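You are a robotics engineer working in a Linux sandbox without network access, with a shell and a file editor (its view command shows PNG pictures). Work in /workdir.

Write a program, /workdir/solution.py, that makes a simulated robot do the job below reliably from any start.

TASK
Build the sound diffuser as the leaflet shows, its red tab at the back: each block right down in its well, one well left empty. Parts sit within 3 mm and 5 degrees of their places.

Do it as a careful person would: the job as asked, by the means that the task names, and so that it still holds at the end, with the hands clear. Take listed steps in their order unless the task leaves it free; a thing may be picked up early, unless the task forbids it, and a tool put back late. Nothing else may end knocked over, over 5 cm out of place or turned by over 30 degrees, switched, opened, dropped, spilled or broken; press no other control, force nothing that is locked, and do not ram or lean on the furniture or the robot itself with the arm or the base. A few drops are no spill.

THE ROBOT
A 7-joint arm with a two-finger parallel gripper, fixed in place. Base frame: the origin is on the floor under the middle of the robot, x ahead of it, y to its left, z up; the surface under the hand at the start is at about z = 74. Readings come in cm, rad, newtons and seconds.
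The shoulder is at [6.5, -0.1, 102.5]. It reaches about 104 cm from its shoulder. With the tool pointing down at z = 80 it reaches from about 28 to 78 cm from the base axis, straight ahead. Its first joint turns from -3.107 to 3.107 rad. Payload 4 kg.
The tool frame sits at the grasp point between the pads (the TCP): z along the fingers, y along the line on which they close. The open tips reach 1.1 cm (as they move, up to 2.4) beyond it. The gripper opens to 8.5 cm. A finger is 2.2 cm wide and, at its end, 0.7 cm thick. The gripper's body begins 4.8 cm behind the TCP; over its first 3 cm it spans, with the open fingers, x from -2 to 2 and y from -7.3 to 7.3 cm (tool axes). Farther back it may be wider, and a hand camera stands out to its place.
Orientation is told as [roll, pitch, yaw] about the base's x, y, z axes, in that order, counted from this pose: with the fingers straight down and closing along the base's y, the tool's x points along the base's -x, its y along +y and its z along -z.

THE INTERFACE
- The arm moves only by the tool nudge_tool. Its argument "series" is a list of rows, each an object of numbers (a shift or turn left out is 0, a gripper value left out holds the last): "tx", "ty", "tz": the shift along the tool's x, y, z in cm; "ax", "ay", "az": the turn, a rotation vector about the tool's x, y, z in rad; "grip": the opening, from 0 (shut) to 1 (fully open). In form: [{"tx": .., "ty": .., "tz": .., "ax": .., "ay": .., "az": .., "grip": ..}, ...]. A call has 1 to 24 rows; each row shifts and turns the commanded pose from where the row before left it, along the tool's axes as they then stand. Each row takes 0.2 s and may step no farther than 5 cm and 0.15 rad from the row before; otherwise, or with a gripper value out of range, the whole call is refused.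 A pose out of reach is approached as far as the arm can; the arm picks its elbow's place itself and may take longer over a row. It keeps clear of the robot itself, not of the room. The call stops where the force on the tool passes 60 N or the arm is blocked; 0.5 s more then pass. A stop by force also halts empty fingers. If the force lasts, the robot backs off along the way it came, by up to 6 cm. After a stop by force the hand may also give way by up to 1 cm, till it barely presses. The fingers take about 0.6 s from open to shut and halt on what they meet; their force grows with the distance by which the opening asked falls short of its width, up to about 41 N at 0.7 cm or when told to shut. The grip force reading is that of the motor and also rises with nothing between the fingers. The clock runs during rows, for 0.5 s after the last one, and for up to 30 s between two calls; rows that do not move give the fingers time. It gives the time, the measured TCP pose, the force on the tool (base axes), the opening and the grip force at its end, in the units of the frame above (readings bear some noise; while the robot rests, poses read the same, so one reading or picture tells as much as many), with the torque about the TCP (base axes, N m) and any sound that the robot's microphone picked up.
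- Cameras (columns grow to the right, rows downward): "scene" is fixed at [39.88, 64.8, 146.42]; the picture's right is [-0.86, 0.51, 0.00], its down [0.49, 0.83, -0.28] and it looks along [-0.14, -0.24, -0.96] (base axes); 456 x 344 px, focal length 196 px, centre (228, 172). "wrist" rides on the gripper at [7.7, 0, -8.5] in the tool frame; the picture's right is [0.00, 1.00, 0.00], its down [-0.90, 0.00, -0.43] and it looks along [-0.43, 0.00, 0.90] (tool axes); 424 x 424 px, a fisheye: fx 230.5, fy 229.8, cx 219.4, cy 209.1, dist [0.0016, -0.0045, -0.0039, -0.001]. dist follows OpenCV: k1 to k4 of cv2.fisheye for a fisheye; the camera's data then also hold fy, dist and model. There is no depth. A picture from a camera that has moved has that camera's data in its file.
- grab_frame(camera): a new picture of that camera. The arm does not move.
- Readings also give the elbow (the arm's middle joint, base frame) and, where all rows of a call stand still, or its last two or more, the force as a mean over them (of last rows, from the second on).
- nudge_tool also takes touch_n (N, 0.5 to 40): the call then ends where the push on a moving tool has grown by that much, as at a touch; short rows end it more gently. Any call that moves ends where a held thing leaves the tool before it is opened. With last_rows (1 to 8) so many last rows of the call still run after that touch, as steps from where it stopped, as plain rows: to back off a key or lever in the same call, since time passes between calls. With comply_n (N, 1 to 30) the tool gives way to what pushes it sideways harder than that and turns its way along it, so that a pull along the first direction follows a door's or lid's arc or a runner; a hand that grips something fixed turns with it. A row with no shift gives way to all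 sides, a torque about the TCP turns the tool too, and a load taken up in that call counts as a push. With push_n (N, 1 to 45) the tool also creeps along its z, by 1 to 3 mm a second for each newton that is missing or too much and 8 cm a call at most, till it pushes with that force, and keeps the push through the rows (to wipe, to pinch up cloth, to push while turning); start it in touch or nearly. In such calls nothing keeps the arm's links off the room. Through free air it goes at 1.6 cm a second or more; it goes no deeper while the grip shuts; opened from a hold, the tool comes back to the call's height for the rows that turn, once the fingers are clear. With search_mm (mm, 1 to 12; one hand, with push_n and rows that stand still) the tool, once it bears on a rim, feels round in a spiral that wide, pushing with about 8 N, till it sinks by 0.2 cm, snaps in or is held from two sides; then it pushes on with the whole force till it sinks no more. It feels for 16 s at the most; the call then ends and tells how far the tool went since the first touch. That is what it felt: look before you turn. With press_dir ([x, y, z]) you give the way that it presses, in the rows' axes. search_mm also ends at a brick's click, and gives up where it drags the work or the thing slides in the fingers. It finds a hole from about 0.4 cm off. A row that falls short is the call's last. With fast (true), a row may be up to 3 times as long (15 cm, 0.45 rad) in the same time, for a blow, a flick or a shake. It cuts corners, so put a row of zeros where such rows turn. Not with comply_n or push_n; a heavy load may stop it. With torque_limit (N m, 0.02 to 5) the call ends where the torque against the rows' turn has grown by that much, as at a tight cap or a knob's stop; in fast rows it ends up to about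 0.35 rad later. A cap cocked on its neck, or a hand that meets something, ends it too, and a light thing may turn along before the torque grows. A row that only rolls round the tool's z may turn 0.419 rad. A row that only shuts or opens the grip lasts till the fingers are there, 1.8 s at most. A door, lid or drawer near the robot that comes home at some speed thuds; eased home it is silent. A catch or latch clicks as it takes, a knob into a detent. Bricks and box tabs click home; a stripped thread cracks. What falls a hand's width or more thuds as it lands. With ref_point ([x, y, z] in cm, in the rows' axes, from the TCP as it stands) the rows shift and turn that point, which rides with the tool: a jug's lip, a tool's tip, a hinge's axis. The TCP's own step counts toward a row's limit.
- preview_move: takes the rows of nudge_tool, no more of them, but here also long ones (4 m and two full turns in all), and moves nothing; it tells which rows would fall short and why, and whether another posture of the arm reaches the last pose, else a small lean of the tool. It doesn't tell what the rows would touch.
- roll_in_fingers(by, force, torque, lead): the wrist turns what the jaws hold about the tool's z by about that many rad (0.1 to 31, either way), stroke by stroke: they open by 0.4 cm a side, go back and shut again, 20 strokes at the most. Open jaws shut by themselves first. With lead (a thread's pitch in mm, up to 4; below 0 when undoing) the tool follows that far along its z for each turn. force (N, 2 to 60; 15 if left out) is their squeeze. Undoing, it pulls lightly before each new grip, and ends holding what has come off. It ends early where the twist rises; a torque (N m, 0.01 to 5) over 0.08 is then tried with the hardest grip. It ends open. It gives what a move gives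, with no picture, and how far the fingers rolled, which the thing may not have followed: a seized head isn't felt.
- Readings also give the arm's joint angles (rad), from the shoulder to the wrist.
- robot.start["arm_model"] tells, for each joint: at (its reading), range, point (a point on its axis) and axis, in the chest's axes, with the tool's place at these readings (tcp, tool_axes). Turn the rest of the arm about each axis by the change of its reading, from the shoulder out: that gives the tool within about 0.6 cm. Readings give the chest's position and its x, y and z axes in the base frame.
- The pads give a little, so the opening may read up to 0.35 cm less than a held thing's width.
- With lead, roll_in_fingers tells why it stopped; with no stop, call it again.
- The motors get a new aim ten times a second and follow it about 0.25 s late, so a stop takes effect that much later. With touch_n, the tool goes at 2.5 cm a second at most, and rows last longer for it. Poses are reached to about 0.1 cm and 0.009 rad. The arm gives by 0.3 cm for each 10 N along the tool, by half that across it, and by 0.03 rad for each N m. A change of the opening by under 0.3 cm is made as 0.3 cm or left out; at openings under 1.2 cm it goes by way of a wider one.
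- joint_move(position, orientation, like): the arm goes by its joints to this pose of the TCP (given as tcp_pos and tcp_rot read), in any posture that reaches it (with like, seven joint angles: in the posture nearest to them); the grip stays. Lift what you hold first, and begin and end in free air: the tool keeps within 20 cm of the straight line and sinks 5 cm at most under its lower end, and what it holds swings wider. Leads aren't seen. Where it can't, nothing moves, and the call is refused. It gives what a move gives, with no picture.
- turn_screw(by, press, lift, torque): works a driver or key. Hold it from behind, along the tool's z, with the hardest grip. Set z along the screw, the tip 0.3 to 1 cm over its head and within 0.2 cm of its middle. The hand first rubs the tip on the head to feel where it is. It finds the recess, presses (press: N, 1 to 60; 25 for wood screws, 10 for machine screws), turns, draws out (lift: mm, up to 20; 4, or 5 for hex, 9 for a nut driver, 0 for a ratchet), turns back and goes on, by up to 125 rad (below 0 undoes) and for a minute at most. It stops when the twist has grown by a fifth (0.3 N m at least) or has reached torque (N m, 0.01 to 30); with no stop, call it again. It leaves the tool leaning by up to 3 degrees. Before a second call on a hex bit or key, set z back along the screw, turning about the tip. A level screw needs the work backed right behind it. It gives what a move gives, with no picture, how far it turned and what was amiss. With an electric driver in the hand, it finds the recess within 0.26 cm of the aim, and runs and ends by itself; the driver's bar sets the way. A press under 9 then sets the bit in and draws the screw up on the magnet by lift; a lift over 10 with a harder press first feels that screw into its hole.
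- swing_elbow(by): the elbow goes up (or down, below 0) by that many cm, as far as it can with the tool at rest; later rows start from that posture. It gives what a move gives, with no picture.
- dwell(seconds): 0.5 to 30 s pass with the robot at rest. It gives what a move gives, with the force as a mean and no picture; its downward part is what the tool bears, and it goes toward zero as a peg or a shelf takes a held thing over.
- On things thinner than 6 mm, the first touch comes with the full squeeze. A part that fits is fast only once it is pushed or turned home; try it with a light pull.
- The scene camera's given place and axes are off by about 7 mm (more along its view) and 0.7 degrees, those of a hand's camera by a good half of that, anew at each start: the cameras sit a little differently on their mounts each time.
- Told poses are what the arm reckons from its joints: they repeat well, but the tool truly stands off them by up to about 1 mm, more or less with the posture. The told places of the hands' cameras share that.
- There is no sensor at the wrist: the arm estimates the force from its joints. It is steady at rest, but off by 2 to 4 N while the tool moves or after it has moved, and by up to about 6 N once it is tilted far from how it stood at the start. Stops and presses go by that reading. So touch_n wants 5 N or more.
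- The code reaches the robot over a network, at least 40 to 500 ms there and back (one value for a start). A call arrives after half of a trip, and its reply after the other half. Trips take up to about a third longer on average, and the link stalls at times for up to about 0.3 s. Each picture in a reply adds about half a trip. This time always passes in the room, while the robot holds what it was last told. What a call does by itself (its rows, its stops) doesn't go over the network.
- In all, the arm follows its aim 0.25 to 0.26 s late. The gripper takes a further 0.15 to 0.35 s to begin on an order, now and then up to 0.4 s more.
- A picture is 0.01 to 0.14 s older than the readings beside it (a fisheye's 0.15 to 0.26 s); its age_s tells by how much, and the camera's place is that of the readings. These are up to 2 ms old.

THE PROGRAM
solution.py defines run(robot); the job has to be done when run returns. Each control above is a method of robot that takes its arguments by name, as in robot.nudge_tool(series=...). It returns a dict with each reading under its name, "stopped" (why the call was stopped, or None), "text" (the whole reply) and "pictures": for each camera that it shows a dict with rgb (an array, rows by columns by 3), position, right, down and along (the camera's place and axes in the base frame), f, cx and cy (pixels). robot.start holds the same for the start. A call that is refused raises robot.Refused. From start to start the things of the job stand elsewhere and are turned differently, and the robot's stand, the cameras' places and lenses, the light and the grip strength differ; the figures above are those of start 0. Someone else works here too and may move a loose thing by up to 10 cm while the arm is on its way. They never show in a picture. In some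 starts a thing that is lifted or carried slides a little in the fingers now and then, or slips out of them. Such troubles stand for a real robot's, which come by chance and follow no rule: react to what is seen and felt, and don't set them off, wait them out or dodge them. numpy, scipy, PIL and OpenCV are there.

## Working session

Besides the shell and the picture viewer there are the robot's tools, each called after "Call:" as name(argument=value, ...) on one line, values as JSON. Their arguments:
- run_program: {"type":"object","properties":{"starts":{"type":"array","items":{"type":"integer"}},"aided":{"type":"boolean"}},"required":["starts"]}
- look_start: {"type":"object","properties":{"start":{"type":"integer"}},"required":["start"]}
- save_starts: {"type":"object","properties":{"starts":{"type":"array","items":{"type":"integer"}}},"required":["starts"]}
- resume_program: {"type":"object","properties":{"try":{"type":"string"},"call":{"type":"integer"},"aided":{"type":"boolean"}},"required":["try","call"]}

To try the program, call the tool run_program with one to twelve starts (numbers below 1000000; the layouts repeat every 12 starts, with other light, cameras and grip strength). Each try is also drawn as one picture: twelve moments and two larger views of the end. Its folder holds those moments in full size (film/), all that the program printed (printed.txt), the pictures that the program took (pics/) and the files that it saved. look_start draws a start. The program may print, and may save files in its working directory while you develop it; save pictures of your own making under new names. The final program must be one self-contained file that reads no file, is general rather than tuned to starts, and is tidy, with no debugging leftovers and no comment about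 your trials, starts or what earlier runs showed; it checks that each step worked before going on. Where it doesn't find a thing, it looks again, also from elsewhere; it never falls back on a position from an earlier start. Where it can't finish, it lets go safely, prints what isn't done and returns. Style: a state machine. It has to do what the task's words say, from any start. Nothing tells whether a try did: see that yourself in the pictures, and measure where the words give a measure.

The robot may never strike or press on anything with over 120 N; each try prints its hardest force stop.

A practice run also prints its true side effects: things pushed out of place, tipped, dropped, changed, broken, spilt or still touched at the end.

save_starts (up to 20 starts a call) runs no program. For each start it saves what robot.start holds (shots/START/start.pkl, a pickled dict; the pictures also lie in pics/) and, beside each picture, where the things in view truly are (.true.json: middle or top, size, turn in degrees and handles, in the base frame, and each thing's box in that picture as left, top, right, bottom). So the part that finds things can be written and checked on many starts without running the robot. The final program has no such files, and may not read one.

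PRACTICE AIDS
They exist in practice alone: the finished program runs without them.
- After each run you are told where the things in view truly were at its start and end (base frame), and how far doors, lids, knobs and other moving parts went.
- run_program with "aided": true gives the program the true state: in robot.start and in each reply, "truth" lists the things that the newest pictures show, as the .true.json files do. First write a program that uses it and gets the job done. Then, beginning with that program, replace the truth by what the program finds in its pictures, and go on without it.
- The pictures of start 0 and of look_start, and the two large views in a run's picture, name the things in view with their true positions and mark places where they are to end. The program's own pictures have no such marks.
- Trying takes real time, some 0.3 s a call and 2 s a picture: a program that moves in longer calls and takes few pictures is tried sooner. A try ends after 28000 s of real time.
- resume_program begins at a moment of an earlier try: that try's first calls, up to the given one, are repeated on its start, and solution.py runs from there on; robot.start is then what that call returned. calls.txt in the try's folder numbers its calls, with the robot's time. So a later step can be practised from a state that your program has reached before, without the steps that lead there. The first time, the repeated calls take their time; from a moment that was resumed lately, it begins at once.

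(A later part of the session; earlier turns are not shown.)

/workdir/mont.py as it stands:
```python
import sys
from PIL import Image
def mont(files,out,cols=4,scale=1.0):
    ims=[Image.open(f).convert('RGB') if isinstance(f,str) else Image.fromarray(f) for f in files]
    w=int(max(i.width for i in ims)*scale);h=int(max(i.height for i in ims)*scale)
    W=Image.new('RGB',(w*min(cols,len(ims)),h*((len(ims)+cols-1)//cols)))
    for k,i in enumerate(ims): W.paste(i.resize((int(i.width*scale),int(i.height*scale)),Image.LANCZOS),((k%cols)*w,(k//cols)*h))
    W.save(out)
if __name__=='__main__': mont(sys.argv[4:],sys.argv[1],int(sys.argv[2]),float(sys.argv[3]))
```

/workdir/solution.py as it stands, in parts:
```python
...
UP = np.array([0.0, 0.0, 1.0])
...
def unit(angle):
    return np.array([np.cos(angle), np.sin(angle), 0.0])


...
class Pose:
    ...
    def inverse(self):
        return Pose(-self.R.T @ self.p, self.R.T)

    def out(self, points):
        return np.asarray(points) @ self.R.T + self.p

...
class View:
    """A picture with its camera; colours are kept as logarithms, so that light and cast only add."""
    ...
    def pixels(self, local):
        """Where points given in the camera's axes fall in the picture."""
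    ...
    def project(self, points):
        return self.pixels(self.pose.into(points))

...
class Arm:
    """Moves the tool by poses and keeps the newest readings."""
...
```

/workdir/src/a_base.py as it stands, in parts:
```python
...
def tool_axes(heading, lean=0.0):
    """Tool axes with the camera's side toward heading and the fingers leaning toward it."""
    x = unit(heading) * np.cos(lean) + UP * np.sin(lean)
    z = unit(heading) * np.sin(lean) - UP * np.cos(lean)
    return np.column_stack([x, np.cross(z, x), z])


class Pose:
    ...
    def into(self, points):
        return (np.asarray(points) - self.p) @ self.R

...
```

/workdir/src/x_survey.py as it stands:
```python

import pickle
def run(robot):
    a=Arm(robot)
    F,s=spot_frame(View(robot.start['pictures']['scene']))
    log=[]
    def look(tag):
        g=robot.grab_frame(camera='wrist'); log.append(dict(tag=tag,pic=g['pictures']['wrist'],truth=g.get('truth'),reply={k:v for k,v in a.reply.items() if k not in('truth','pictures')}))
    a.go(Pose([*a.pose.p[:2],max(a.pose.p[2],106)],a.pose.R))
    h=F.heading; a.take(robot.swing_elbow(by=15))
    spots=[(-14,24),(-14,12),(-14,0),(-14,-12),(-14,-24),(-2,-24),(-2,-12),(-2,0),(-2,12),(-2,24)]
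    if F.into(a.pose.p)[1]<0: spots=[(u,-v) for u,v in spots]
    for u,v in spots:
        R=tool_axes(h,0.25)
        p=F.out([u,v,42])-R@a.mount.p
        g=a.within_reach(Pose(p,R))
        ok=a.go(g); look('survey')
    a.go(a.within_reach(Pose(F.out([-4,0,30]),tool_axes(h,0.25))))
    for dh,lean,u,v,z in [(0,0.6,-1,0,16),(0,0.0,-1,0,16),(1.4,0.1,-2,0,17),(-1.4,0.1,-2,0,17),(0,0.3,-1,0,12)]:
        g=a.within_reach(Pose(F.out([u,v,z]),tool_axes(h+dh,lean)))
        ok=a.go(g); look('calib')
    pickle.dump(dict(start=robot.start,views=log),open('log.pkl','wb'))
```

View /workdir/v/a.png

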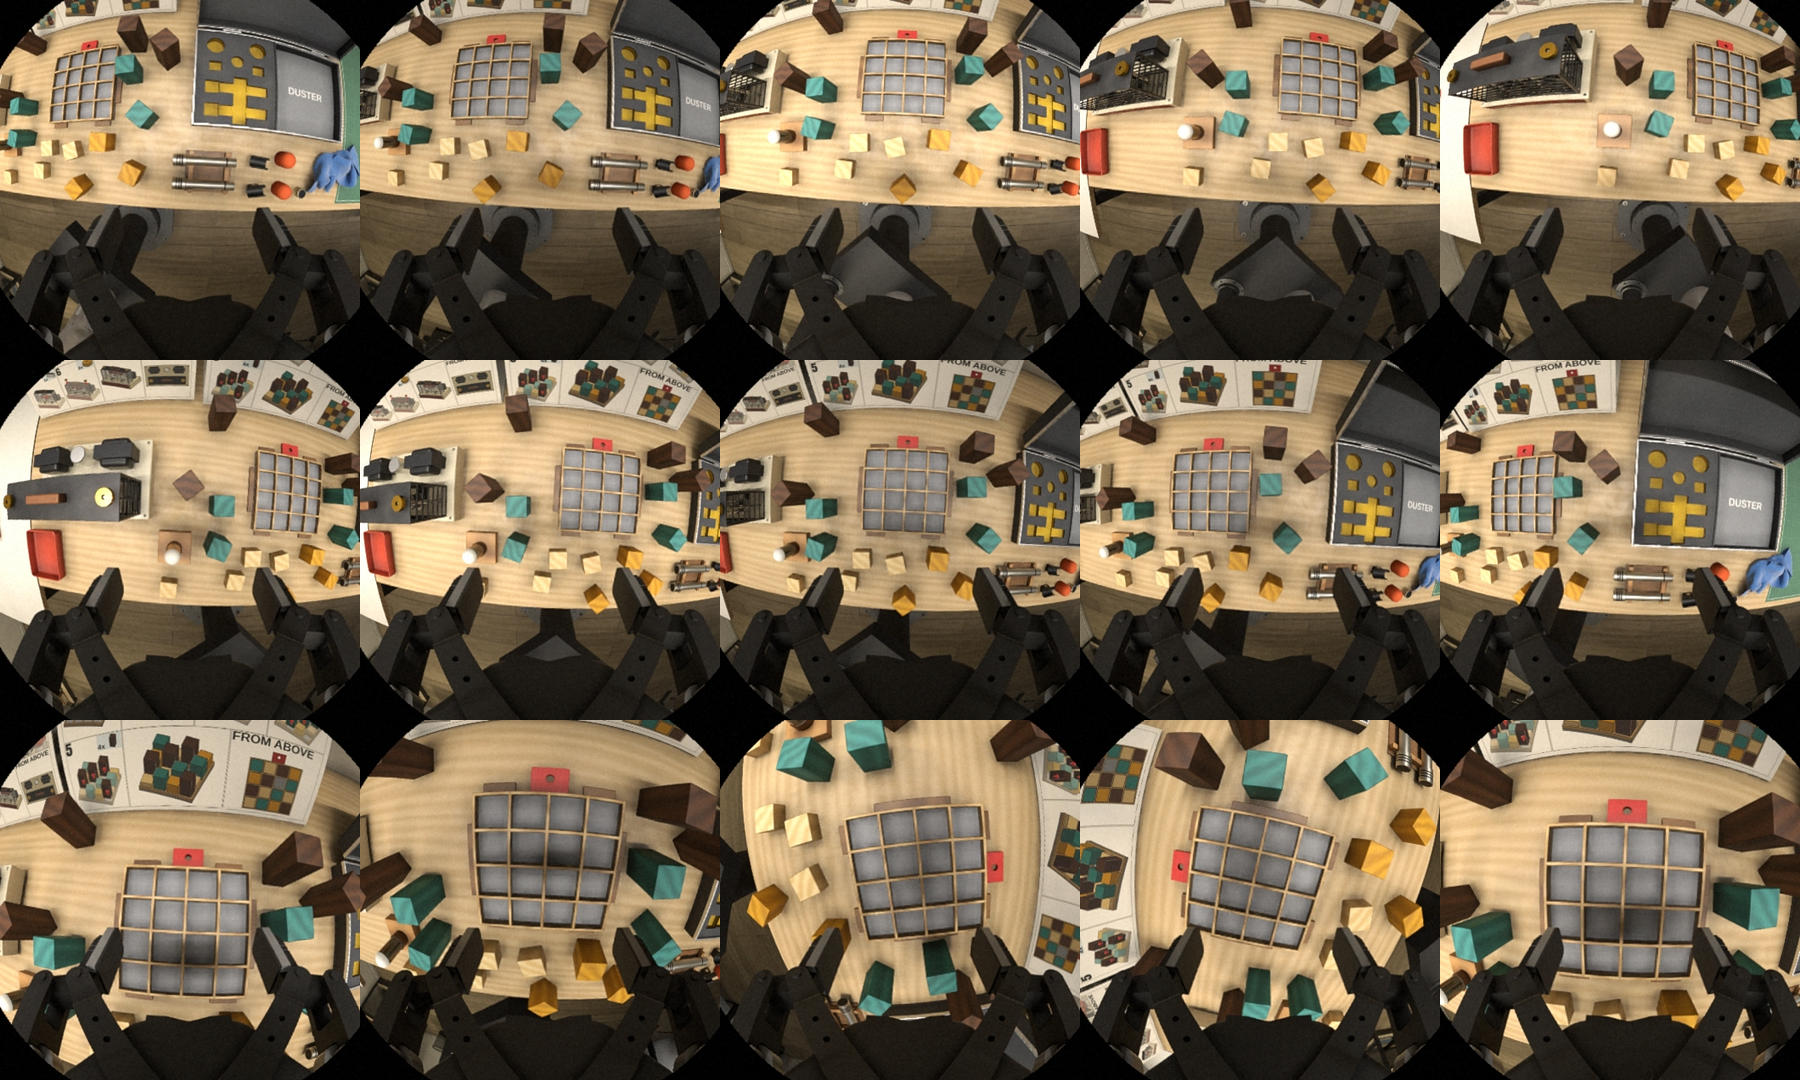

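```bash
cd /workdir; python3 - <<'EOF'
s=open('src/x_survey.py').read()
s=s.replace("spots=[(-14,24),(-14,12),(-14,0),(-14,-12),(-14,-24),(-2,-24),(-2,-12),(-2,0),(-2,12),(-2,24)]","spots=[(-10,22),(-10,11),(-10,0),(-10,-11),(-10,-22),(1,-22),(1,-11),(1,0),(1,11),(1,22)]")
s=s.replace("R=tool_axes(h,0.25)\n","R=tool_axes(h,0.38)\n").replace("[u,v,42]","[u,v,44]").replace("max(a.pose.p[2],106)","max(a.pose.p[2],107)")
s=s.replace("    pickle.dump(","""    c=robot.start['pictures']['scene']['position']
    t=a.pose.into(np.array(c)-[0,0,22])
    prev=robot.preview_move(series=[dict(tx=t[0],ty=t[1],tz=t[2])])['text']
    open('prev.txt','w').write(str(c)+prev)
    pickle.dump(""")
open('src/x_survey.py','w').write(s)
EOF
cat src/a_base.py src/b_arm.py src/x_survey.py > solution.py
```

```text
(no output)
```

Call:
run_program(starts=[0,1,2,3,4,5,6,7,8,9,10,11], aided=true)

```text
start 0: the program ran to its end; ended at 51 s after 34 calls; force stops 0; side effects: none; picture: runs/006_start0/film.png
truly, at the start (base frame, cm): diffuser block middle [56.0, 27.8, 78.1], turned -98.0 degrees; diffuser block middle [35.7, 39.8, 75.7], turned 133.0 degrees; diffuser block middle [68.0, 41.7, 79.3], turned 153.0 degrees; diffuser block middle [43.2, 31.7, 76.9], turned -138.0 degrees; diffuser block middle [30.3, 49.2, 76.9], turned -41.0 degrees; diffuser block middle [55.1, 38.9, 79.3], turned 15.0 degrees; diffuser block middle [47.9, 28.6, 78.1], turned -41.0 degrees; diffuser block middle [44.6, 68.1, 79.3], turned -41.0 degrees; diffuser block middle [34.9, 30.9, 75.7], turned -52.0 degrees; diffuser block middle [34.6, 56.8, 78.1], turned 25.0 degrees; diffuser block middle [29.2, 36.8, 75.7], turned -56.0 degrees; diffuser block middle [21.6, 46.4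, 75.7], turned 64.0 degrees; diffuser block middle [28.3, 63.0, 78.1], turned 149.0 degrees; diffuser block middle [42.7, 23.2, 76.9], turned 119.0 degrees; diffuser block middle [36.6, 64.6, 79.3], turned 62.0 degrees; thumb nut middle [21.4, 71.4, 92.2], turned -45.0 degrees
truly, at the end (base frame, cm): diffuser block middle [56.0, 27.8, 78.1], turned -98.0 degrees; diffuser block middle [35.7, 39.8, 75.7], turned 133.0 degrees; diffuser block middle [68.0, 41.7, 79.3], turned 153.0 degrees; diffuser block middle [43.2, 31.7, 76.9], turned -138.0 degrees; diffuser block middle [30.3, 49.2, 76.9], turned -41.0 degrees; diffuser block middle [55.1, 38.9, 79.3], turned 15.0 degrees; diffuser block middle [47.9, 28.6, 78.1], turned -41.0 degrees; diffuser block middle [44.6, 68.1, 79.3], turned -41.0 degrees; diffuser block middle [34.9, 30.9, 75.7], turned -52.0 degrees; diffuser block middle [34.6, 56.8, 78.1], turned 25.0 degrees; diffuser block middle [29.2, 36.8, 75.7], turned -56.0 degrees; diffuser block middle [21.6, 46.4, 75.7], turned 64.0 degrees; diffuser block middle [28.3, 63.0, 78.1], turned 149.0 degrees; diffuser block middle [36.6, 64.6, 79.3], turned 62.0 degrees; diffuser frame middle [48.7, 50.8, 75.1], turned -45.0 degrees; diffuser leaflet middle [68.3, 64.9, 87.3], turned -42.0 degrees

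start 1: the program ran to its end; ended at 45 s after 34 calls; force stops 0; side effects: none; picture: runs/006_start1/film.png
truly, at the start (base frame, cm): diffuser block middle [48.2, 29.5, 78.1], turned -148.0 degrees; diffuser block middle [23.9, 27.9, 75.7], turned -43.0 degrees; diffuser block middle [56.4, 38.8, 79.3], turned -81.0 degrees; diffuser block middle [33.7, 30.6, 76.9], turned 95.0 degrees; diffuser block middle [23.4, 37.2, 76.9], turned -49.0 degrees; diffuser block middle [51.9, 23.5, 79.3], turned 40.0 degrees; diffuser block middle [40.0, 24.0, 78.1], turned -116.0 degrees; diffuser block middle [33.0, 54.5, 79.3], turned 126.0 degrees; diffuser block middle [29.6, 23.0, 75.7], turned 30.0 degrees; diffuser block middle [23.5, 51.0, 78.1], turned 20.0 degrees; diffuser block middle [16.1, 33.0, 75.7], turned 32.0 degrees; diffuser block middle [6.7, 60.5, 75.7], turned 39.0 degrees; diffuser block middle [16.2, 42.6, 78.1], turned -59.0 degrees; diffuser block middle [33.5, 14.8, 76.9], turned -46.0 degrees; diffuser block middle [23.7, 61.8, 79.3], turned -169.0 degrees; thumb nut middle [14.3, 64.3, 92.2], turned -45.0 degrees
truly, at the end (base frame, cm): diffuser block middle [48.2, 29.5, 78.1], turned -148.0 degrees; diffuser block middle [23.9, 27.9, 75.7], turned -43.0 degrees; diffuser block middle [56.4, 38.8, 79.3], turned -81.0 degrees; diffuser block middle [33.7, 30.6, 76.9], turned 95.0 degrees; diffuser block middle [23.4, 37.2, 76.9], turned -49.0 degrees; diffuser block middle [51.9, 23.5, 79.3], turned 40.0 degrees; diffuser block middle [40.0, 24.0, 78.1], turned -116.0 degrees; diffuser block middle [33.0, 54.5, 79.3], turned 126.0 degrees; diffuser block middle [29.6, 23.0, 75.7], turned 30.0 degrees; diffuser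 block middle [23.5, 51.0, 78.1], turned 20.0 degrees; diffuser block middle [16.1, 33.0, 75.7], turned 32.0 degrees; diffuser block middle [6.7, 60.5, 75.7], turned 39.0 degrees; diffuser block middle [16.2, 42.6, 78.1], turned -59.0 degrees; diffuser block middle [33.5, 14.8, 76.9], turned -46.0 degrees; diffuser block middle [23.7, 61.8, 79.3], turned -169.0 degrees; diffuser frame middle [41.6, 43.8, 75.1], turned -45.0 degrees

start 2: the program ran to its end; ended at 43 s after 34 calls; force stops 0; side effects: none; picture: runs/006_start2/film.png
truly, at the start (base frame, cm): diffuser block middle [44.5, 27.4, 78.1], turned -3.0 degrees; diffuser block middle [28.3, 33.6, 75.7], turned -37.0 degrees; diffuser block middle [59.5, 34.2, 79.3], turned 45.0 degrees; diffuser block middle [33.6, 27.4, 76.9], turned -40.0 degrees; diffuser block middle [24.3, 38.9, 76.9], turned -62.0 degrees; diffuser block middle [48.6, 32.7, 79.3], turned 142.0 degrees; diffuser block middle [51.9, 25.2, 78.1], turned 67.0 degrees; diffuser block middle [34.5, 59.0, 79.3], turned 128.0 degrees; diffuser block middle [30.1, 22.1, 75.7], turned -35.0 degrees; diffuser block middle [24.0, 53.2, 78.1], turned -28.0 degrees; diffuser block middle [20.0, 34.3, 75.7], turned 42.0 degrees; diffuser block middle [10.2, 41.7, 75.7], turned -62.0 degrees; diffuser block middle [17.4, 43.8, 78.1], turned -67.0 degrees; diffuser block middle [39.4, 22.3, 76.9], turned -145.0 degrees; diffuser block middle [29.8, 63.6, 79.3], turned -107.0 degrees; diffuser frame middle [41.6, 43.8, 75.1], turned -45.0 degrees
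truly, at the end (base frame, cm): diffuser block middle [44.5, 27.4, 78.1], turned -3.0 degrees; diffuser block middle [28.3, 33.6, 75.7], turned -37.0 degrees; diffuser block middle [59.5, 34.2, 79.3], turned 45.0 degrees; diffuser block middle [33.6, 27.4, 76.9], turned -40.0 degrees; diffuser block middle [24.3, 38.9, 76.9], turned -62.0 degrees; diffuser block middle [48.6, 32.7, 79.3], turned 142.0 degrees; diffuser block middle [51.9, 25.2, 78.1], turned 67.0 degrees; diffuser block middle [34.5, 59.0, 79.3], turned 128.0 degrees; diffuser block middle [30.1, 22.1, 75.7], turned -35.0 degrees; diffuser block middle [24.0, 53.2, 78.1], turned -28.0 degrees; diffuser block middle [20.0, 34.3, 75.7], turned 42.0 degrees; diffuser block middle [10.2, 41.7, 75.7], turned -62.0 degrees; diffuser block middle [17.4, 43.8, 78.1], turned -67.0 degrees; diffuser block middle [39.4, 22.3, 76.9], turned -145.0 degrees; diffuser block middle [29.8, 63.6, 79.3], turned -107.0 degrees; diffuser frame middle [41.6, 43.8, 75.1], turned -45.0 degrees

start 3: the program ran to its end; ended at 42 s after 34 calls; force stops 0; side effects: none; picture: runs/006_start3/film.png
truly, at the start (base frame, cm): diffuser block middle [57.6, 34.4, 78.1], turned -40.0 degrees; diffuser block middle [31.0, 38.1, 75.7], turned -42.0 degrees; diffuser block middle [65.5, 31.8, 79.3], turned -3.0 degrees; diffuser block middle [43.1, 27.8, 76.9], turned -49.0 degrees; diffuser block middle [31.4, 25.1, 76.9], turned -2.0 degrees; diffuser block middle [63.4, 39.8, 79.3], turned -138.0 degrees; diffuser block middle [53.2, 25.0, 78.1], turned 6.0 degrees; diffuser block middle [45.3, 65.4, 79.3], turned -38.0 degrees; diffuser block middle [35.7, 32.4, 75.7], turned -30.0 degrees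; diffuser block middle [32.9, 51.7, 78.1], turned -133.0 degrees; diffuser block middle [24.7, 36.4, 75.7], turned 129.0 degrees; diffuser block middle [12.6, 45.1, 75.7], turned 131.0 degrees; diffuser block middle [27.0, 46.2, 78.1], turned 117.0 degrees; diffuser block middle [43.5, 18.5, 76.9], turned 110.0 degrees; diffuser block middle [30.5, 58.4, 79.3], turned 175.0 degrees; pencil microphone middle [52.5, 6.6, 76.2], turned -135.0 degrees
truly, at the end (base frame, cm): diffuser block middle [57.6, 34.4, 78.1], turned -40.0 degrees; diffuser block middle [31.0, 38.1, 75.7], turned -42.0 degrees; diffuser block middle [65.5, 31.8, 79.3], turned -3.0 degrees; diffuser block middle [43.1, 27.8, 76.9], turned -49.0 degrees; diffuser block middle [31.4, 25.1, 76.9], turned -2.0 degrees; diffuser block middle [63.4, 39.8, 79.3], turned -138.0 degrees; diffuser block middle [53.2, 25.0, 78.1], turned 6.0 degrees; diffuser block middle [45.3, 65.4, 79.3], turned -38.0 degrees; diffuser block middle [35.7, 32.4, 75.7], turned -30.0 degrees; diffuser block middle [32.9, 51.7, 78.1], turned -133.0 degrees; diffuser block middle [24.7, 36.4, 75.7], turned 129.0 degrees; diffuser block middle [12.6, 45.1, 75.7], turned 131.0 degrees; diffuser block middle [27.0, 46.2, 78.1], turned 117.0 degrees; diffuser block middle [43.5, 18.5, 76.9], turned 110.0 degrees; diffuser block middle [30.5, 58.4, 79.3], turned 175.0 degrees; diffuser frame middle [48.7, 43.8, 75.1], turned -45.0 degrees
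truly, parts that move: case lid turns from 0 (shut) to 105 (open) degrees: 105 at the start, 105 to 105 on the way, 105 at the end

start 4: the program ran to its end; ended at 45 s after 34 calls; force stops 0; side effects: none; picture: runs/006_start4/film.png
truly, at the start (base frame, cm): diffuser block middle [47.7, 37.6, 78.1], turned 97.0 degrees; diffuser block middle [33.8, 41.4, 75.7], turned -78.0 degrees; diffuser block middle [63.7, 54.0, 79.3], turned 111.0 degrees; diffuser block middle [38.1, 33.7, 76.9], turned -74.0 degrees; diffuser block middle [25.9, 45.4, 76.9], turned 23.0 degrees; diffuser block middle [53.9, 41.9, 79.3], turned 83.0 degrees; diffuser block middle [52.2, 32.1, 78.1], turned -45.0 degrees; diffuser block middle [36.8, 72.7, 79.3], turned 167.0 degrees; diffuser block middle [30.5, 32.5, 75.7], turned 140.0 degrees; diffuser block middle [33.2, 61.0, 78.1], turned 97.0 degrees; diffuser block middle [22.0, 39.2, 75.7], turned 12.0 degrees; diffuser block middle [18.0, 49.0, 75.7], turned -160.0 degrees; diffuser block middle [24.2, 56.9, 78.1], turned 107.0 degrees; diffuser block middle [41.4, 27.7, 76.9], turned -156.0 degrees; diffuser block middle [29.0, 67.9, 79.3], turned -58.0 degrees; pencil microphone middle [49.0, 17.2, 76.2], turned -135.0 degrees
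truly, at the end (base frame, cm): diffuser block middle [47.7, 37.6, 78.1], turned 97.0 degrees; diffuser block middle [33.8, 41.4, 75.7], turned -78.0 degrees; diffuser block middle [63.7, 54.0, 79.3], turned 111.0 degrees; diffuser block middle [38.1, 33.7, 76.9], turned -74.0 degrees; diffuser block middle [25.9, 45.4, 76.9], turned 23.0 degrees; diffuser block middle [53.9, 41.9, 79.3], turned 83.0 degrees; diffuser block middle [52.2, 32.1, 78.1], turned -45.0 degrees; diffuser block middle [36.8, 72.7, 79.3], turned 167.0 degrees; diffuser block middle [33.2, 61.0, 78.1], turned 97.0 degrees; diffuser block middle [22.0, 39.2, 75.7], turned 12.0 degrees; diffuser block middle [18.0, 49.0, 75.7], turned -160.0 degrees; diffuser block middle [24.2, 56.9, 78.1], turned 107.0 degrees; diffuser block middle [41.4, 27.7, 76.9], turned -156.0 degrees; diffuser block middle [29.0, 67.9, 79.3], turned -58.0 degrees; diffuser frame middle [45.2, 54.4, 75.1], turned -45.0 degrees; blown valve middle [16.5, 61.7, 79.4], turned -45.0 degrees

start 5: the program ran to its end; ended at 50 s after 34 calls; force stops 0; side effects: none; picture: runs/006_start5/film.png
truly, at the start (base frame, cm): diffuser block middle [51.4, 36.4, 78.1], turned -49.0 degrees; diffuser block middle [31.8, 46.0, 75.7], turned -54.0 degrees; diffuser block middle [61.7, 47.9, 79.3], turned -174.0 degrees; diffuser block middle [39.3, 38.2, 76.9], turned 56.0 degrees; diffuser block middle [27.1, 41.7, 76.9], turned -35.0 degrees; diffuser block middle [57.8, 42.4, 79.3], turned 131.0 degrees; diffuser block middle [45.5, 33.2, 78.1], turned -57.0 degrees; diffuser block middle [36.0, 77.3, 79.3], turned -100.0 degrees; diffuser block middle [32.3, 33.1, 75.7], turned -30.0 degrees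; diffuser block middle [28.5, 57.1, 78.1], turned -22.0 degrees; diffuser block middle [16.8, 46.9, 75.7], turned -116.0 degrees; diffuser block middle [13.5, 53.6, 75.7], turned 170.0 degrees; diffuser block middle [26.5, 67.9, 78.1], turned -76.0 degrees; diffuser block middle [37.8, 26.4, 76.9], turned 161.0 degrees; diffuser block middle [35.2, 68.3, 79.3], turned -31.0 degrees; pencil microphone middle [49.0, 17.2, 76.2], turned -135.0 degrees
truly, at the end (base frame, cm): diffuser block middle [51.4, 36.4, 78.1], turned -49.0 degrees; diffuser block middle [31.8, 46.0, 75.7], turned -54.0 degrees; diffuser block middle [61.7, 47.9, 79.3], turned -174.0 degrees; diffuser block middle [39.3, 38.2, 76.9], turned 56.0 degrees; diffuser block middle [27.1, 41.7, 76.9], turned -35.0 degrees; diffuser block middle [57.8, 42.4, 79.3], turned 131.0 degrees; diffuser block middle [45.5, 33.2, 78.1], turned -57.0 degrees; diffuser block middle [36.0, 77.3, 79.3], turned -100.0 degrees; diffuser block middle [32.3, 33.1, 75.7], turned -30.0 degrees; diffuser block middle [28.5, 57.1, 78.1], turned -22.0 degrees; diffuser block middle [16.8, 46.9, 75.7], turned -116.0 degrees; diffuser block middle [13.5, 53.6, 75.7], turned 170.0 degrees; diffuser block middle [26.5, 67.9, 78.1], turned -76.0 degrees; diffuser block middle [37.8, 26.4, 76.9], turned 161.0 degrees; diffuser block middle [35.2, 68.3, 79.3], turned -31.0 degrees; diffuser frame middle [45.2, 54.4, 75.1], turned -45.0 degrees

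start 6: the program ran to its end; ended at 46 s after 34 calls; force stops 0; side effects: none; picture: runs/006_start6/film.png
truly, at the start (base frame, cm): diffuser block middle [53.0, 36.1, 78.1], turned -36.0 degrees; diffuser block middle [33.5, 42.6, 75.7], turned -151.0 degrees; diffuser block middle [61.3, 41.3, 79.3], turned 109.0 degrees; diffuser block middle [42.1, 36.5, 76.9], turned -37.0 degrees; diffuser block middle [27.9, 47.5, 76.9], turned -11.0 degrees; diffuser block middle [53.7, 45.1, 79.3], turned -39.0 degrees; diffuser block middle [47.2, 31.8, 78.1], turned -12.0 degrees; diffuser block middle [32.8, 77.2, 79.3], turned -41.0 degrees; diffuser block middle [28.9, 37.4, 75.7], turned -105.0 degrees; diffuser block middle [26.6, 64.0, 78.1], turned -49.0 degrees; diffuser block middle [21.3, 42.6, 75.7], turned -13.0 degrees; diffuser block middle [9.4, 55.5, 75.7], turned 80.0 degrees; diffuser block middle [23.5, 54.3, 78.1], turned -67.0 degrees; diffuser block middle [37.3, 32.5, 76.9], turned -31.0 degrees; diffuser block middle [39.4, 69.3, 79.3], turned -155.0 degrees; pencil microphone middle [52.5, 20.7, 76.2], turned 45.0 degrees
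truly, at the end (base frame, cm): diffuser block middle [53.0, 36.1, 78.1], turned -36.0 degrees; diffuser block middle [33.5, 42.6, 75.7], turned -151.0 degrees; diffuser block middle [61.3, 41.3, 79.3], turned 109.0 degrees; diffuser block middle [42.1, 36.5, 76.9], turned -37.0 degrees; diffuser block middle [27.9, 47.5, 76.9], turned -11.0 degrees; diffuser block middle [53.7, 45.1, 79.3], turned -39.0 degrees; diffuser block middle [47.2, 31.8, 78.1], turned -12.0 degrees; diffuser block middle [32.8, 77.2, 79.3], turned -41.0 degrees; diffuser block middle [28.9, 37.4, 75.7], turned -105.0 degrees; diffuser block middle [26.6, 64.0, 78.1], turned -49.0 degrees; diffuser block middle [21.3, 42.6, 75.7], turned -13.0 degrees; diffuser block middle [9.4, 55.5, 75.7], turned 80.0 degrees; diffuser block middle [23.5, 54.3, 78.1], turned -67.0 degrees; diffuser block middle [37.3, 32.5, 76.9], turned -31.0 degrees; diffuser block middle [39.4, 69.3, 79.3], turned -155.0 degrees; diffuser frame middle [45.2, 54.4, 75.1], turned -45.0 degrees
truly, parts that move: case lid turns from 0 (shut) to 105 (open) degrees: 105 at the start, 105 to 105 on the way, 105 at the end

start 7: the program ran to its end; ended at 57 s after 34 calls; force stops 0; side effects: none; picture: runs/006_start7/film.png
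truly, at the start (base frame, cm): diffuser block middle [42.2, 39.1, 78.1], turned 19.0 degrees; diffuser block middle [25.9, 45.9, 75.7], turned -44.0 degrees; diffuser block middle [58.0, 48.2, 79.3], turned -75.0 degrees; diffuser block middle [30.6, 41.2, 76.9], turned -20.0 degrees; diffuser block middle [17.7, 47.3, 76.9], turned -44.0 degrees; diffuser block middle [50.6, 40.7, 79.3], turned -48.0 degrees; diffuser block middle [37.0, 31.7, 78.1], turned -46.0 degrees; diffuser block middle [29.7, 76.6, 79.3], turned -48.0 degrees; diffuser block middle [23.3, 33.1, 75.7], turned 33.0 degrees; diffuser block middle [21.7, 64.6, 78.1], turned -39.0 degrees; diffuser block middle [17.9, 36.4, 75.7], turned 155.0 degrees; diffuser block middle [7.1, 48.2, 75.7], turned -44.0 degrees; diffuser block middle [19.0, 59.1, 78.1], turned -50.0 degrees; diffuser block middle [32.3, 24.0, 76.9], turned -57.0 degrees; diffuser block middle [19.6, 71.4, 79.3], turned 38.0 degrees; pencil microphone middle [45.5, 20.7, 76.2], turned 45.0 degrees
truly, at the end (base frame, cm): diffuser block middle [42.2, 39.1, 78.1], turned 19.0 degrees; diffuser block middle [25.9, 45.9, 75.7], turned -44.0 degrees; diffuser block middle [58.0, 48.2, 79.3], turned -75.0 degrees; diffuser block middle [30.6, 41.2, 76.9], turned -20.0 degrees; diffuser block middle [17.7, 47.3, 76.9], turned -44.0 degrees; diffuser block middle [50.6, 40.7, 79.3], turned -48.0 degrees; diffuser block middle [37.0, 31.7, 78.1], turned -46.0 degrees; diffuser block middle [29.7, 76.6, 79.3], turned -48.0 degrees; diffuser block middle [23.3, 33.1, 75.7], turned 33.0 degrees; diffuser block middle [21.7, 64.6, 78.1], turned -39.0 degrees; diffuser block middle [17.9, 36.4, 75.7], turned 155.0 degrees; diffuser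 block middle [7.1, 48.2, 75.7], turned -44.0 degrees; diffuser block middle [19.0, 59.1, 78.1], turned -50.0 degrees; diffuser block middle [32.3, 24.0, 76.9], turned -57.0 degrees; diffuser block middle [19.6, 71.4, 79.3], turned 38.0 degrees; diffuser frame middle [38.1, 54.4, 75.1], turned -45.0 degrees
truly, parts that move: case lid turns from 0 (shut) to 105 (open) degrees: 105 at the start, 105 to 105 on the way, 105 at the end

start 8: the program ran to its end; ended at 43 s after 34 calls; force stops 0; side effects: none; picture: runs/006_start8/film.png
truly, at the start (base frame, cm): diffuser block middle [51.1, 34.9, 78.1], turned 146.0 degrees; diffuser block middle [27.1, 36.2, 75.7], turned 22.0 degrees; diffuser block middle [56.4, 45.9, 79.3], turned -44.0 degrees; diffuser block middle [35.0, 33.2, 76.9], turned -170.0 degrees; diffuser block middle [24.2, 46.8, 76.9], turned -18.0 degrees; diffuser block middle [58.0, 37.6, 79.3], turned 104.0 degrees; diffuser block middle [43.4, 29.4, 78.1], turned 7.0 degrees; diffuser block middle [29.7, 68.2, 79.3], turned 86.0 degrees; diffuser block middle [31.5, 26.4, 75.7], turned -58.0 degrees; diffuser block middle [24.3, 63.8, 78.1], turned 57.0 degrees; diffuser block middle [19.5, 39.0, 75.7], turned -90.0 degrees; diffuser block middle [16.0, 49.0, 75.7], turned 95.0 degrees; diffuser block middle [26.1, 56.7, 78.1], turned -45.0 degrees; diffuser block middle [39.1, 21.7, 76.9], turned -128.0 degrees; diffuser block middle [31.3, 60.3, 79.3], turned 146.0 degrees; pencil microphone middle [45.5, 13.7, 76.2], turned -135.0 degrees
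truly, at the end (base frame, cm): diffuser block middle [51.1, 34.9, 78.1], turned 146.0 degrees; diffuser block middle [27.1, 36.2, 75.7], turned 22.0 degrees; diffuser block middle [56.4, 45.9, 79.3], turned -44.0 degrees; diffuser block middle [35.0, 33.2, 76.9], turned -170.0 degrees; diffuser block middle [24.2, 46.8, 76.9], turned -18.0 degrees; diffuser block middle [58.0, 37.6, 79.3], turned 104.0 degrees; diffuser block middle [43.4, 29.4, 78.1], turned 7.0 degrees; diffuser block middle [29.7, 68.2, 79.3], turned 86.0 degrees; diffuser block middle [31.5, 26.4, 75.7], turned -58.0 degrees; diffuser block middle [24.3, 63.8, 78.1], turned 57.0 degrees; diffuser block middle [19.5, 39.0, 75.7], turned -90.0 degrees; diffuser block middle [16.0, 49.0, 75.7], turned 95.0 degrees; diffuser block middle [26.1, 56.7, 78.1], turned -45.0 degrees; diffuser block middle [39.1, 21.7, 76.9], turned -128.0 degrees; diffuser block middle [31.3, 60.3, 79.3], turned 146.0 degrees; diffuser frame middle [41.6, 50.8, 75.1], turned -45.0 degrees
truly, parts that move: case lid turns from 0 (shut) to 105 (open) degrees: 105 at the start, 105 to 105 on the way, 105 at the end

start 9: the program ran to its end; ended at 46 s after 34 calls; force stops 0; side effects: none; picture: runs/006_start9/film.png
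truly, at the start (base frame, cm): diffuser block middle [48.4, 38.7, 78.1], turned 49.0 degrees; diffuser block middle [28.2, 48.0, 75.7], turned -44.0 degrees; diffuser block middle [56.0, 53.1, 79.3], turned -49.0 degrees; diffuser block middle [34.8, 41.9, 76.9], turned -37.0 degrees; diffuser block middle [25.3, 53.4, 76.9], turned -25.0 degrees; diffuser block middle [58.0, 46.3, 79.3], turned -103.0 degrees; diffuser block middle [40.5, 34.3, 78.1], turned 82.0 degrees; diffuser block middle [34.2, 79.5, 79.3], turned -110.0 degrees; diffuser block middle [26.4, 39.0, 75.7], turned -77.0 degrees; diffuser block middle [24.7, 62.5, 78.1], turned -46.0 degrees; diffuser block middle [22.1, 43.6, 75.7], turned -42.0 degrees; diffuser block middle [14.6, 53.7, 75.7], turned -25.0 degrees; diffuser block middle [20.5, 69.9, 78.1], turned -29.0 degrees; diffuser block middle [35.8, 27.2, 76.9], turned -48.0 degrees; diffuser block middle [29.2, 67.5, 79.3], turned 45.0 degrees; blown valve middle [12.9, 65.3, 79.4], turned -45.0 degrees
truly, at the end (base frame, cm): diffuser block middle [48.4, 38.7, 78.1], turned 49.0 degrees; diffuser block middle [28.2, 48.0, 75.7], turned -44.0 degrees; diffuser block middle [56.0, 53.1, 79.3], turned -49.0 degrees; diffuser block middle [34.8, 41.9, 76.9], turned -37.0 degrees; diffuser block middle [25.3, 53.4, 76.9], turned -25.0 degrees; diffuser block middle [58.0, 46.3, 79.3], turned -103.0 degrees; diffuser block middle [40.5, 34.3, 78.1], turned 82.0 degrees; diffuser block middle [34.2, 79.5, 79.3], turned -110.0 degrees; diffuser block middle [26.4, 39.0, 75.7], turned -77.0 degrees; diffuser block middle [24.7, 62.5, 78.1], turned -46.0 degrees; diffuser block middle [22.1, 43.6, 75.7], turned -42.0 degrees; diffuser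 block middle [14.6, 53.7, 75.7], turned -25.0 degrees; diffuser block middle [20.5, 69.9, 78.1], turned -29.0 degrees; diffuser block middle [35.8, 27.2, 76.9], turned -48.0 degrees; diffuser block middle [29.2, 67.5, 79.3], turned 45.0 degrees; diffuser frame middle [41.6, 57.9, 75.1], turned -45.0 degrees
truly, parts that move: case lid turns from 0 (shut) to 105 (open) degrees: 105 at the start, 105 to 105 on the way, 105 at the end

start 10: the program ran to its end; ended at 56 s after 34 calls; force stops 0; side effects: none; picture: runs/006_start10/film.png
truly, at the start (base frame, cm): diffuser block middle [32.7, 35.7, 78.1], turned 19.0 degrees; diffuser block middle [24.9, 36.6, 75.7], turned -143.0 degrees; diffuser block middle [48.3, 51.5, 79.3], turned 91.0 degrees; diffuser block middle [20.7, 44.0, 76.9], turned -44.0 degrees; diffuser block middle [14.1, 48.5, 76.9], turned 155.0 degrees; diffuser block middle [41.5, 38.0, 79.3], turned 141.0 degrees; diffuser block middle [36.6, 29.8, 78.1], turned 158.0 degrees; diffuser block middle [22.1, 72.0, 79.3], turned -62.0 degrees; diffuser block middle [14.7, 38.3, 75.7], turned -32.0 degrees; diffuser block middle [10.4, 65.2, 78.1], turned -131.0 degrees; diffuser block middle [9.4, 44.4, 75.7], turned -46.0 degrees; diffuser block middle [-5.0, 55.1, 75.7], turned -110.0 degrees; diffuser block middle [10.2, 55.6, 78.1], turned -30.0 degrees; diffuser block middle [27.4, 29.8, 76.9], turned -156.0 degrees; diffuser block middle [20.9, 62.8, 79.3], turned 33.0 degrees; blown valve middle [2.3, 61.7, 79.4], turned -45.0 degrees
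truly, at the end (base frame, cm): diffuser block middle [32.7, 35.7, 78.1], turned 19.0 degrees; diffuser block middle [24.9, 36.6, 75.7], turned -143.0 degrees; diffuser block middle [48.3, 51.5, 79.3], turned 91.0 degrees; diffuser block middle [20.7, 44.0, 76.9], turned -44.0 degrees; diffuser block middle [14.1, 48.5, 76.9], turned 155.0 degrees; diffuser block middle [41.5, 38.0, 79.3], turned 141.0 degrees; diffuser block middle [36.6, 29.8, 78.1], turned 158.0 degrees; diffuser block middle [22.1, 72.0, 79.3], turned -62.0 degrees; diffuser block middle [14.7, 38.3, 75.7], turned -32.0 degrees; diffuser block middle [10.4, 65.2, 78.1], turned -131.0 degrees; diffuser block middle [9.4, 44.4, 75.7], turned -46.0 degrees; diffuser block middle [-5.0, 55.1, 75.7], turned -110.0 degrees; diffuser block middle [10.2, 55.6, 78.1], turned -30.0 degrees; diffuser block middle [27.4, 29.8, 76.9], turned -156.0 degrees; diffuser block middle [20.9, 62.8, 79.3], turned 33.0 degrees; diffuser frame middle [31.0, 54.4, 75.1], turned -45.0 degrees

start 11: the program ran to its end; ended at 45 s after 34 calls; force stops 0; side effects: none; picture: runs/006_start11/film.png
truly, at the start (base frame, cm): diffuser block middle [61.6, 37.2, 78.1], turned 73.0 degrees; diffuser block middle [43.8, 38.4, 75.7], turned -58.0 degrees; diffuser block middle [70.8, 38.5, 79.3], turned 18.0 degrees; diffuser block middle [50.7, 34.8, 76.9], turned -26.0 degrees; diffuser block middle [34.7, 43.6, 76.9], turned 174.0 degrees; diffuser block middle [66.0, 31.0, 79.3], turned -155.0 degrees; diffuser block middle [58.3, 29.2, 78.1], turned -103.0 degrees; diffuser block middle [51.1, 67.6, 79.3], turned -137.0 degrees; diffuser block middle [43.4, 27.1, 75.7], turned -41.0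 degrees; diffuser block middle [36.2, 61.3, 78.1], turned -50.0 degrees; diffuser block middle [29.3, 38.9, 75.7], turned -156.0 degrees; diffuser block middle [24.7, 47.5, 75.7], turned 62.0 degrees; diffuser block middle [31.8, 50.6, 78.1], turned -63.0 degrees; diffuser block middle [51.9, 21.9, 76.9], turned -108.0 degrees; diffuser block middle [43.9, 64.0, 79.3], turned -37.0 degrees; blown valve middle [27.1, 58.2, 79.4], turned -45.0 degrees
truly, at the end (base frame, cm): diffuser block middle [61.6, 37.2, 78.1], turned 73.0 degrees; diffuser block middle [43.8, 38.4, 75.7], turned -58.0 degrees; diffuser block middle [70.8, 38.5, 79.3], turned 18.0 degrees; diffuser block middle [50.7, 34.8, 76.9], turned -26.0 degrees; diffuser block middle [34.7, 43.6, 76.9], turned 174.0 degrees; diffuser block middle [66.0, 31.0, 79.3], turned -155.0 degrees; diffuser block middle [58.3, 29.2, 78.1], turned -103.0 degrees; diffuser block middle [51.1, 67.6, 79.3], turned -137.0 degrees; diffuser block middle [43.4, 27.1, 75.7], turned -41.0 degrees; diffuser block middle [36.2, 61.3, 78.1], turned -50.0 degrees; diffuser block middle [29.3, 38.9, 75.7], turned -156.0 degrees; diffuser block middle [24.7, 47.5, 75.7], turned 62.0 degrees; diffuser block middle [31.8, 50.6, 78.1], turned -63.0 degrees; diffuser block middle [51.9, 21.9, 76.9], turned -108.0 degrees; diffuser block middle [43.9, 64.0, 79.3], turned -37.0 degrees; diffuser frame middle [55.8, 50.8, 75.1], turned -45.0 degrees
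```

```bash
cd /workdir
for i in 3 7 9; do cat runs/006_start$i/prev.txt; echo; done; cat runs/006_start7/calls.txt | awk '{printf "%s ",$2}'
cat > src/c_hand.py <<'EOF'


# ---------------------------------------------------------------- the hand's shape (tool axes)
def tip_reach(width):
    """How far the fingertips reach beyond the TCP at this opening."""
    return np.sqrt(5.75 ** 2 - (width / 2 - 0.57) ** 2) - 3.3


def slab(half_x, outline):
    """The corners of a (y, z) outline drawn out along x."""
    return np.array([(x, y, z) for x in (-half_x, half_x) for y, z in outline])


def drum(radius, z0, z1):
    return np.array([radius * unit(a) + UP * z for z in (z0, z1) for a in np.arange(12) * np.pi / 6])


def finger_parts(width):
    """Convex pieces of both fingers, each as its corners."""
    y, z = width / 2, tip_reach(width)
    parts = [slab(1.1, [(y, z), (y + 0.7, z), (y + 0.8, z - 3.75), (y, z - 3.75)]),
             slab(0.8, [(y + 0.7, z - 1.8), (y + 1.3, z - 2.0), (y + 3.1, z - 4.9), (y + 2.6, z - 5.7), (y + 0.3, z - 4.0)]),
             slab(1.95, [(y + 0.4, z - 4.0), (y + 1.2, z - 4.0), (y + 1.2, z - 4.9), (1.9, -8.2), (0.8, -7.4)]),
             slab(1.2, [(y + 2.0, z - 4.9), (y + 3.1, z - 4.9), (6.9, -8.2 + (8.5 - width) * 0.3), (3.0, -9.0), (3.0, -7.7)])]
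    return parts + [part * [1, -1, 1] for part in parts]


PALM = [slab(3.0, [(-3.0, -6.3), (3.0, -6.3), (4.2, -9.0), (-4.2, -9.0)]), drum(3.9, -7.5, -14.3)]
WRIST = [drum(4.8, -14.3, -24.0),
         slab(2.4, [(-2.4, -7.0), (2.4, -7.0), (2.4, -14.0), (-2.4, -14.0)]) + [8.2, 0, 0],
         slab(3.0, [(-4.8, -14.0), (4.8, -14.0), (4.8, -20.0), (-4.8, -20.0)]) + [6.0, 0, 0]]


def mask_hand(view, mount, width, margin=4):
    """Marks the hand and the dark corners of a wrist picture as not open."""
    rows, cols = np.indices(view.open.shape)
    hidden = (np.hypot(cols - view.centre[0], rows - view.centre[1]) > 1.0 * view.f[0]).astype(np.uint8)
    share = np.linspace(0, 1, 5)[:, None, None, None]
    for corners in finger_parts(width) + PALM[:1]:
        points = (corners[:, None] * share + corners[None] * (1 - share)).reshape(-1, 3)
        cv2.fillConvexPoly(hidden, cv2.convexHull(view.pixels(mount.into(points)).round().astype(np.int32)), 1)
    view.open = 1.0 - cv2.dilate(hidden, np.ones((2 * margin + 1,) * 2, np.uint8)).astype(np.float32)
EOF
cat > dev.py <<'EOF'
import sys,pickle,time,glob,os
from PIL import Image
from mont import mont
for f in sorted(glob.glob('/workdir/src/[a-w]_*.py')): exec(compile(open(f).read(),f,'exec'))
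class FakeRobot:
    def __init__(s,start): s.start=start
def load(i,run='006'):
    d=pickle.load(open(f'/workdir/runs/{run}_start{i}/log.pkl','rb'))
    return d,Arm(FakeRobot(d['start']))
def draw(view,segs,scale=2,img=None,col=(0,255,0),gain=1):
    if img is None: img=cv2.resize(np.clip(view.rgb*float(gain),0,255).astype(np.uint8),None,fx=scale,fy=scale,interpolation=cv2.INTER_CUBIC)
    for a,b in segs:
        P=np.linspace(a,b,8); uv=(view.project(P)+.5)*scale-.5
        cv2.polylines(img,[(uv*16).round().astype(np.int32)],False,col,1,cv2.LINE_AA,4)
    return img
def hull_segs(c):
    n=len(c)//2
    return [(c[i+k*n],c[(i+1)%n+k*n]) for k in(0,1) for i in range(n)]+[(c[i],c[i+n]) for i in range(n)]
EOF
cat > t1.py <<'EOF'
from dev import *
d,a=load(3)
v=View(d['views'][11]['pic']); T=v.told@a.mount.inverse()
print(a.mount.p,a.span,a.hand_length)
im=draw(v,[s for c in finger_parts(8.53)[:4]+PALM[:1] for s in hull_segs(T.out(c))],gain=2)
mask_hand(v,a.mount,8.53)
im2=cv2.resize((np.clip(v.rgb*2.,0,255)*(0.6+0.4*v.open[...,None])).astype(np.uint8),None,fx=2,fy=2)
ims=[]
for i,box in ((0,(240,0)),(5,(290,30)),(9,(200,0)),(4,(160,0))):
    d,a=load(i); v=View(d['start']['pictures']['scene'])
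    x=draw(v,[s for c in finger_parts(8.53)+PALM+WRIST for s in hull_segs(a.pose.out(c))],scale=3,gain=1.5)
    ims.append(x[box[1]*3:box[1]*3+424,box[0]*3:box[0]*3+424])
Image.fromarray(np.vstack([np.hstack([im,im2]),np.hstack(ims)])).save('v/a.png')
EOF
python3 t1.py
```

```text
[  5.51  49.83 130.58]every row is in reach
[  5.56  64.89 130.56]every row is in reach
[  5.14  64.76 130.43]every row is in reach
2.6 3.9 8.9 9.4 11.6 12.0 14.2 14.6 16.8 17.2 19.4 19.8 22.0 22.4 24.6 25.0 27.2 27.6 29.8 30.2 32.4 32.9 35.6 37.9 38.4 41.0 41.4 45.3 45.7 51.7 52.2 56.0 56.4 57.0 [ 7.71830947e+00  3.61206959e-04 -8.47154642e+00] 73.52613565434967 30.930006466213364
```

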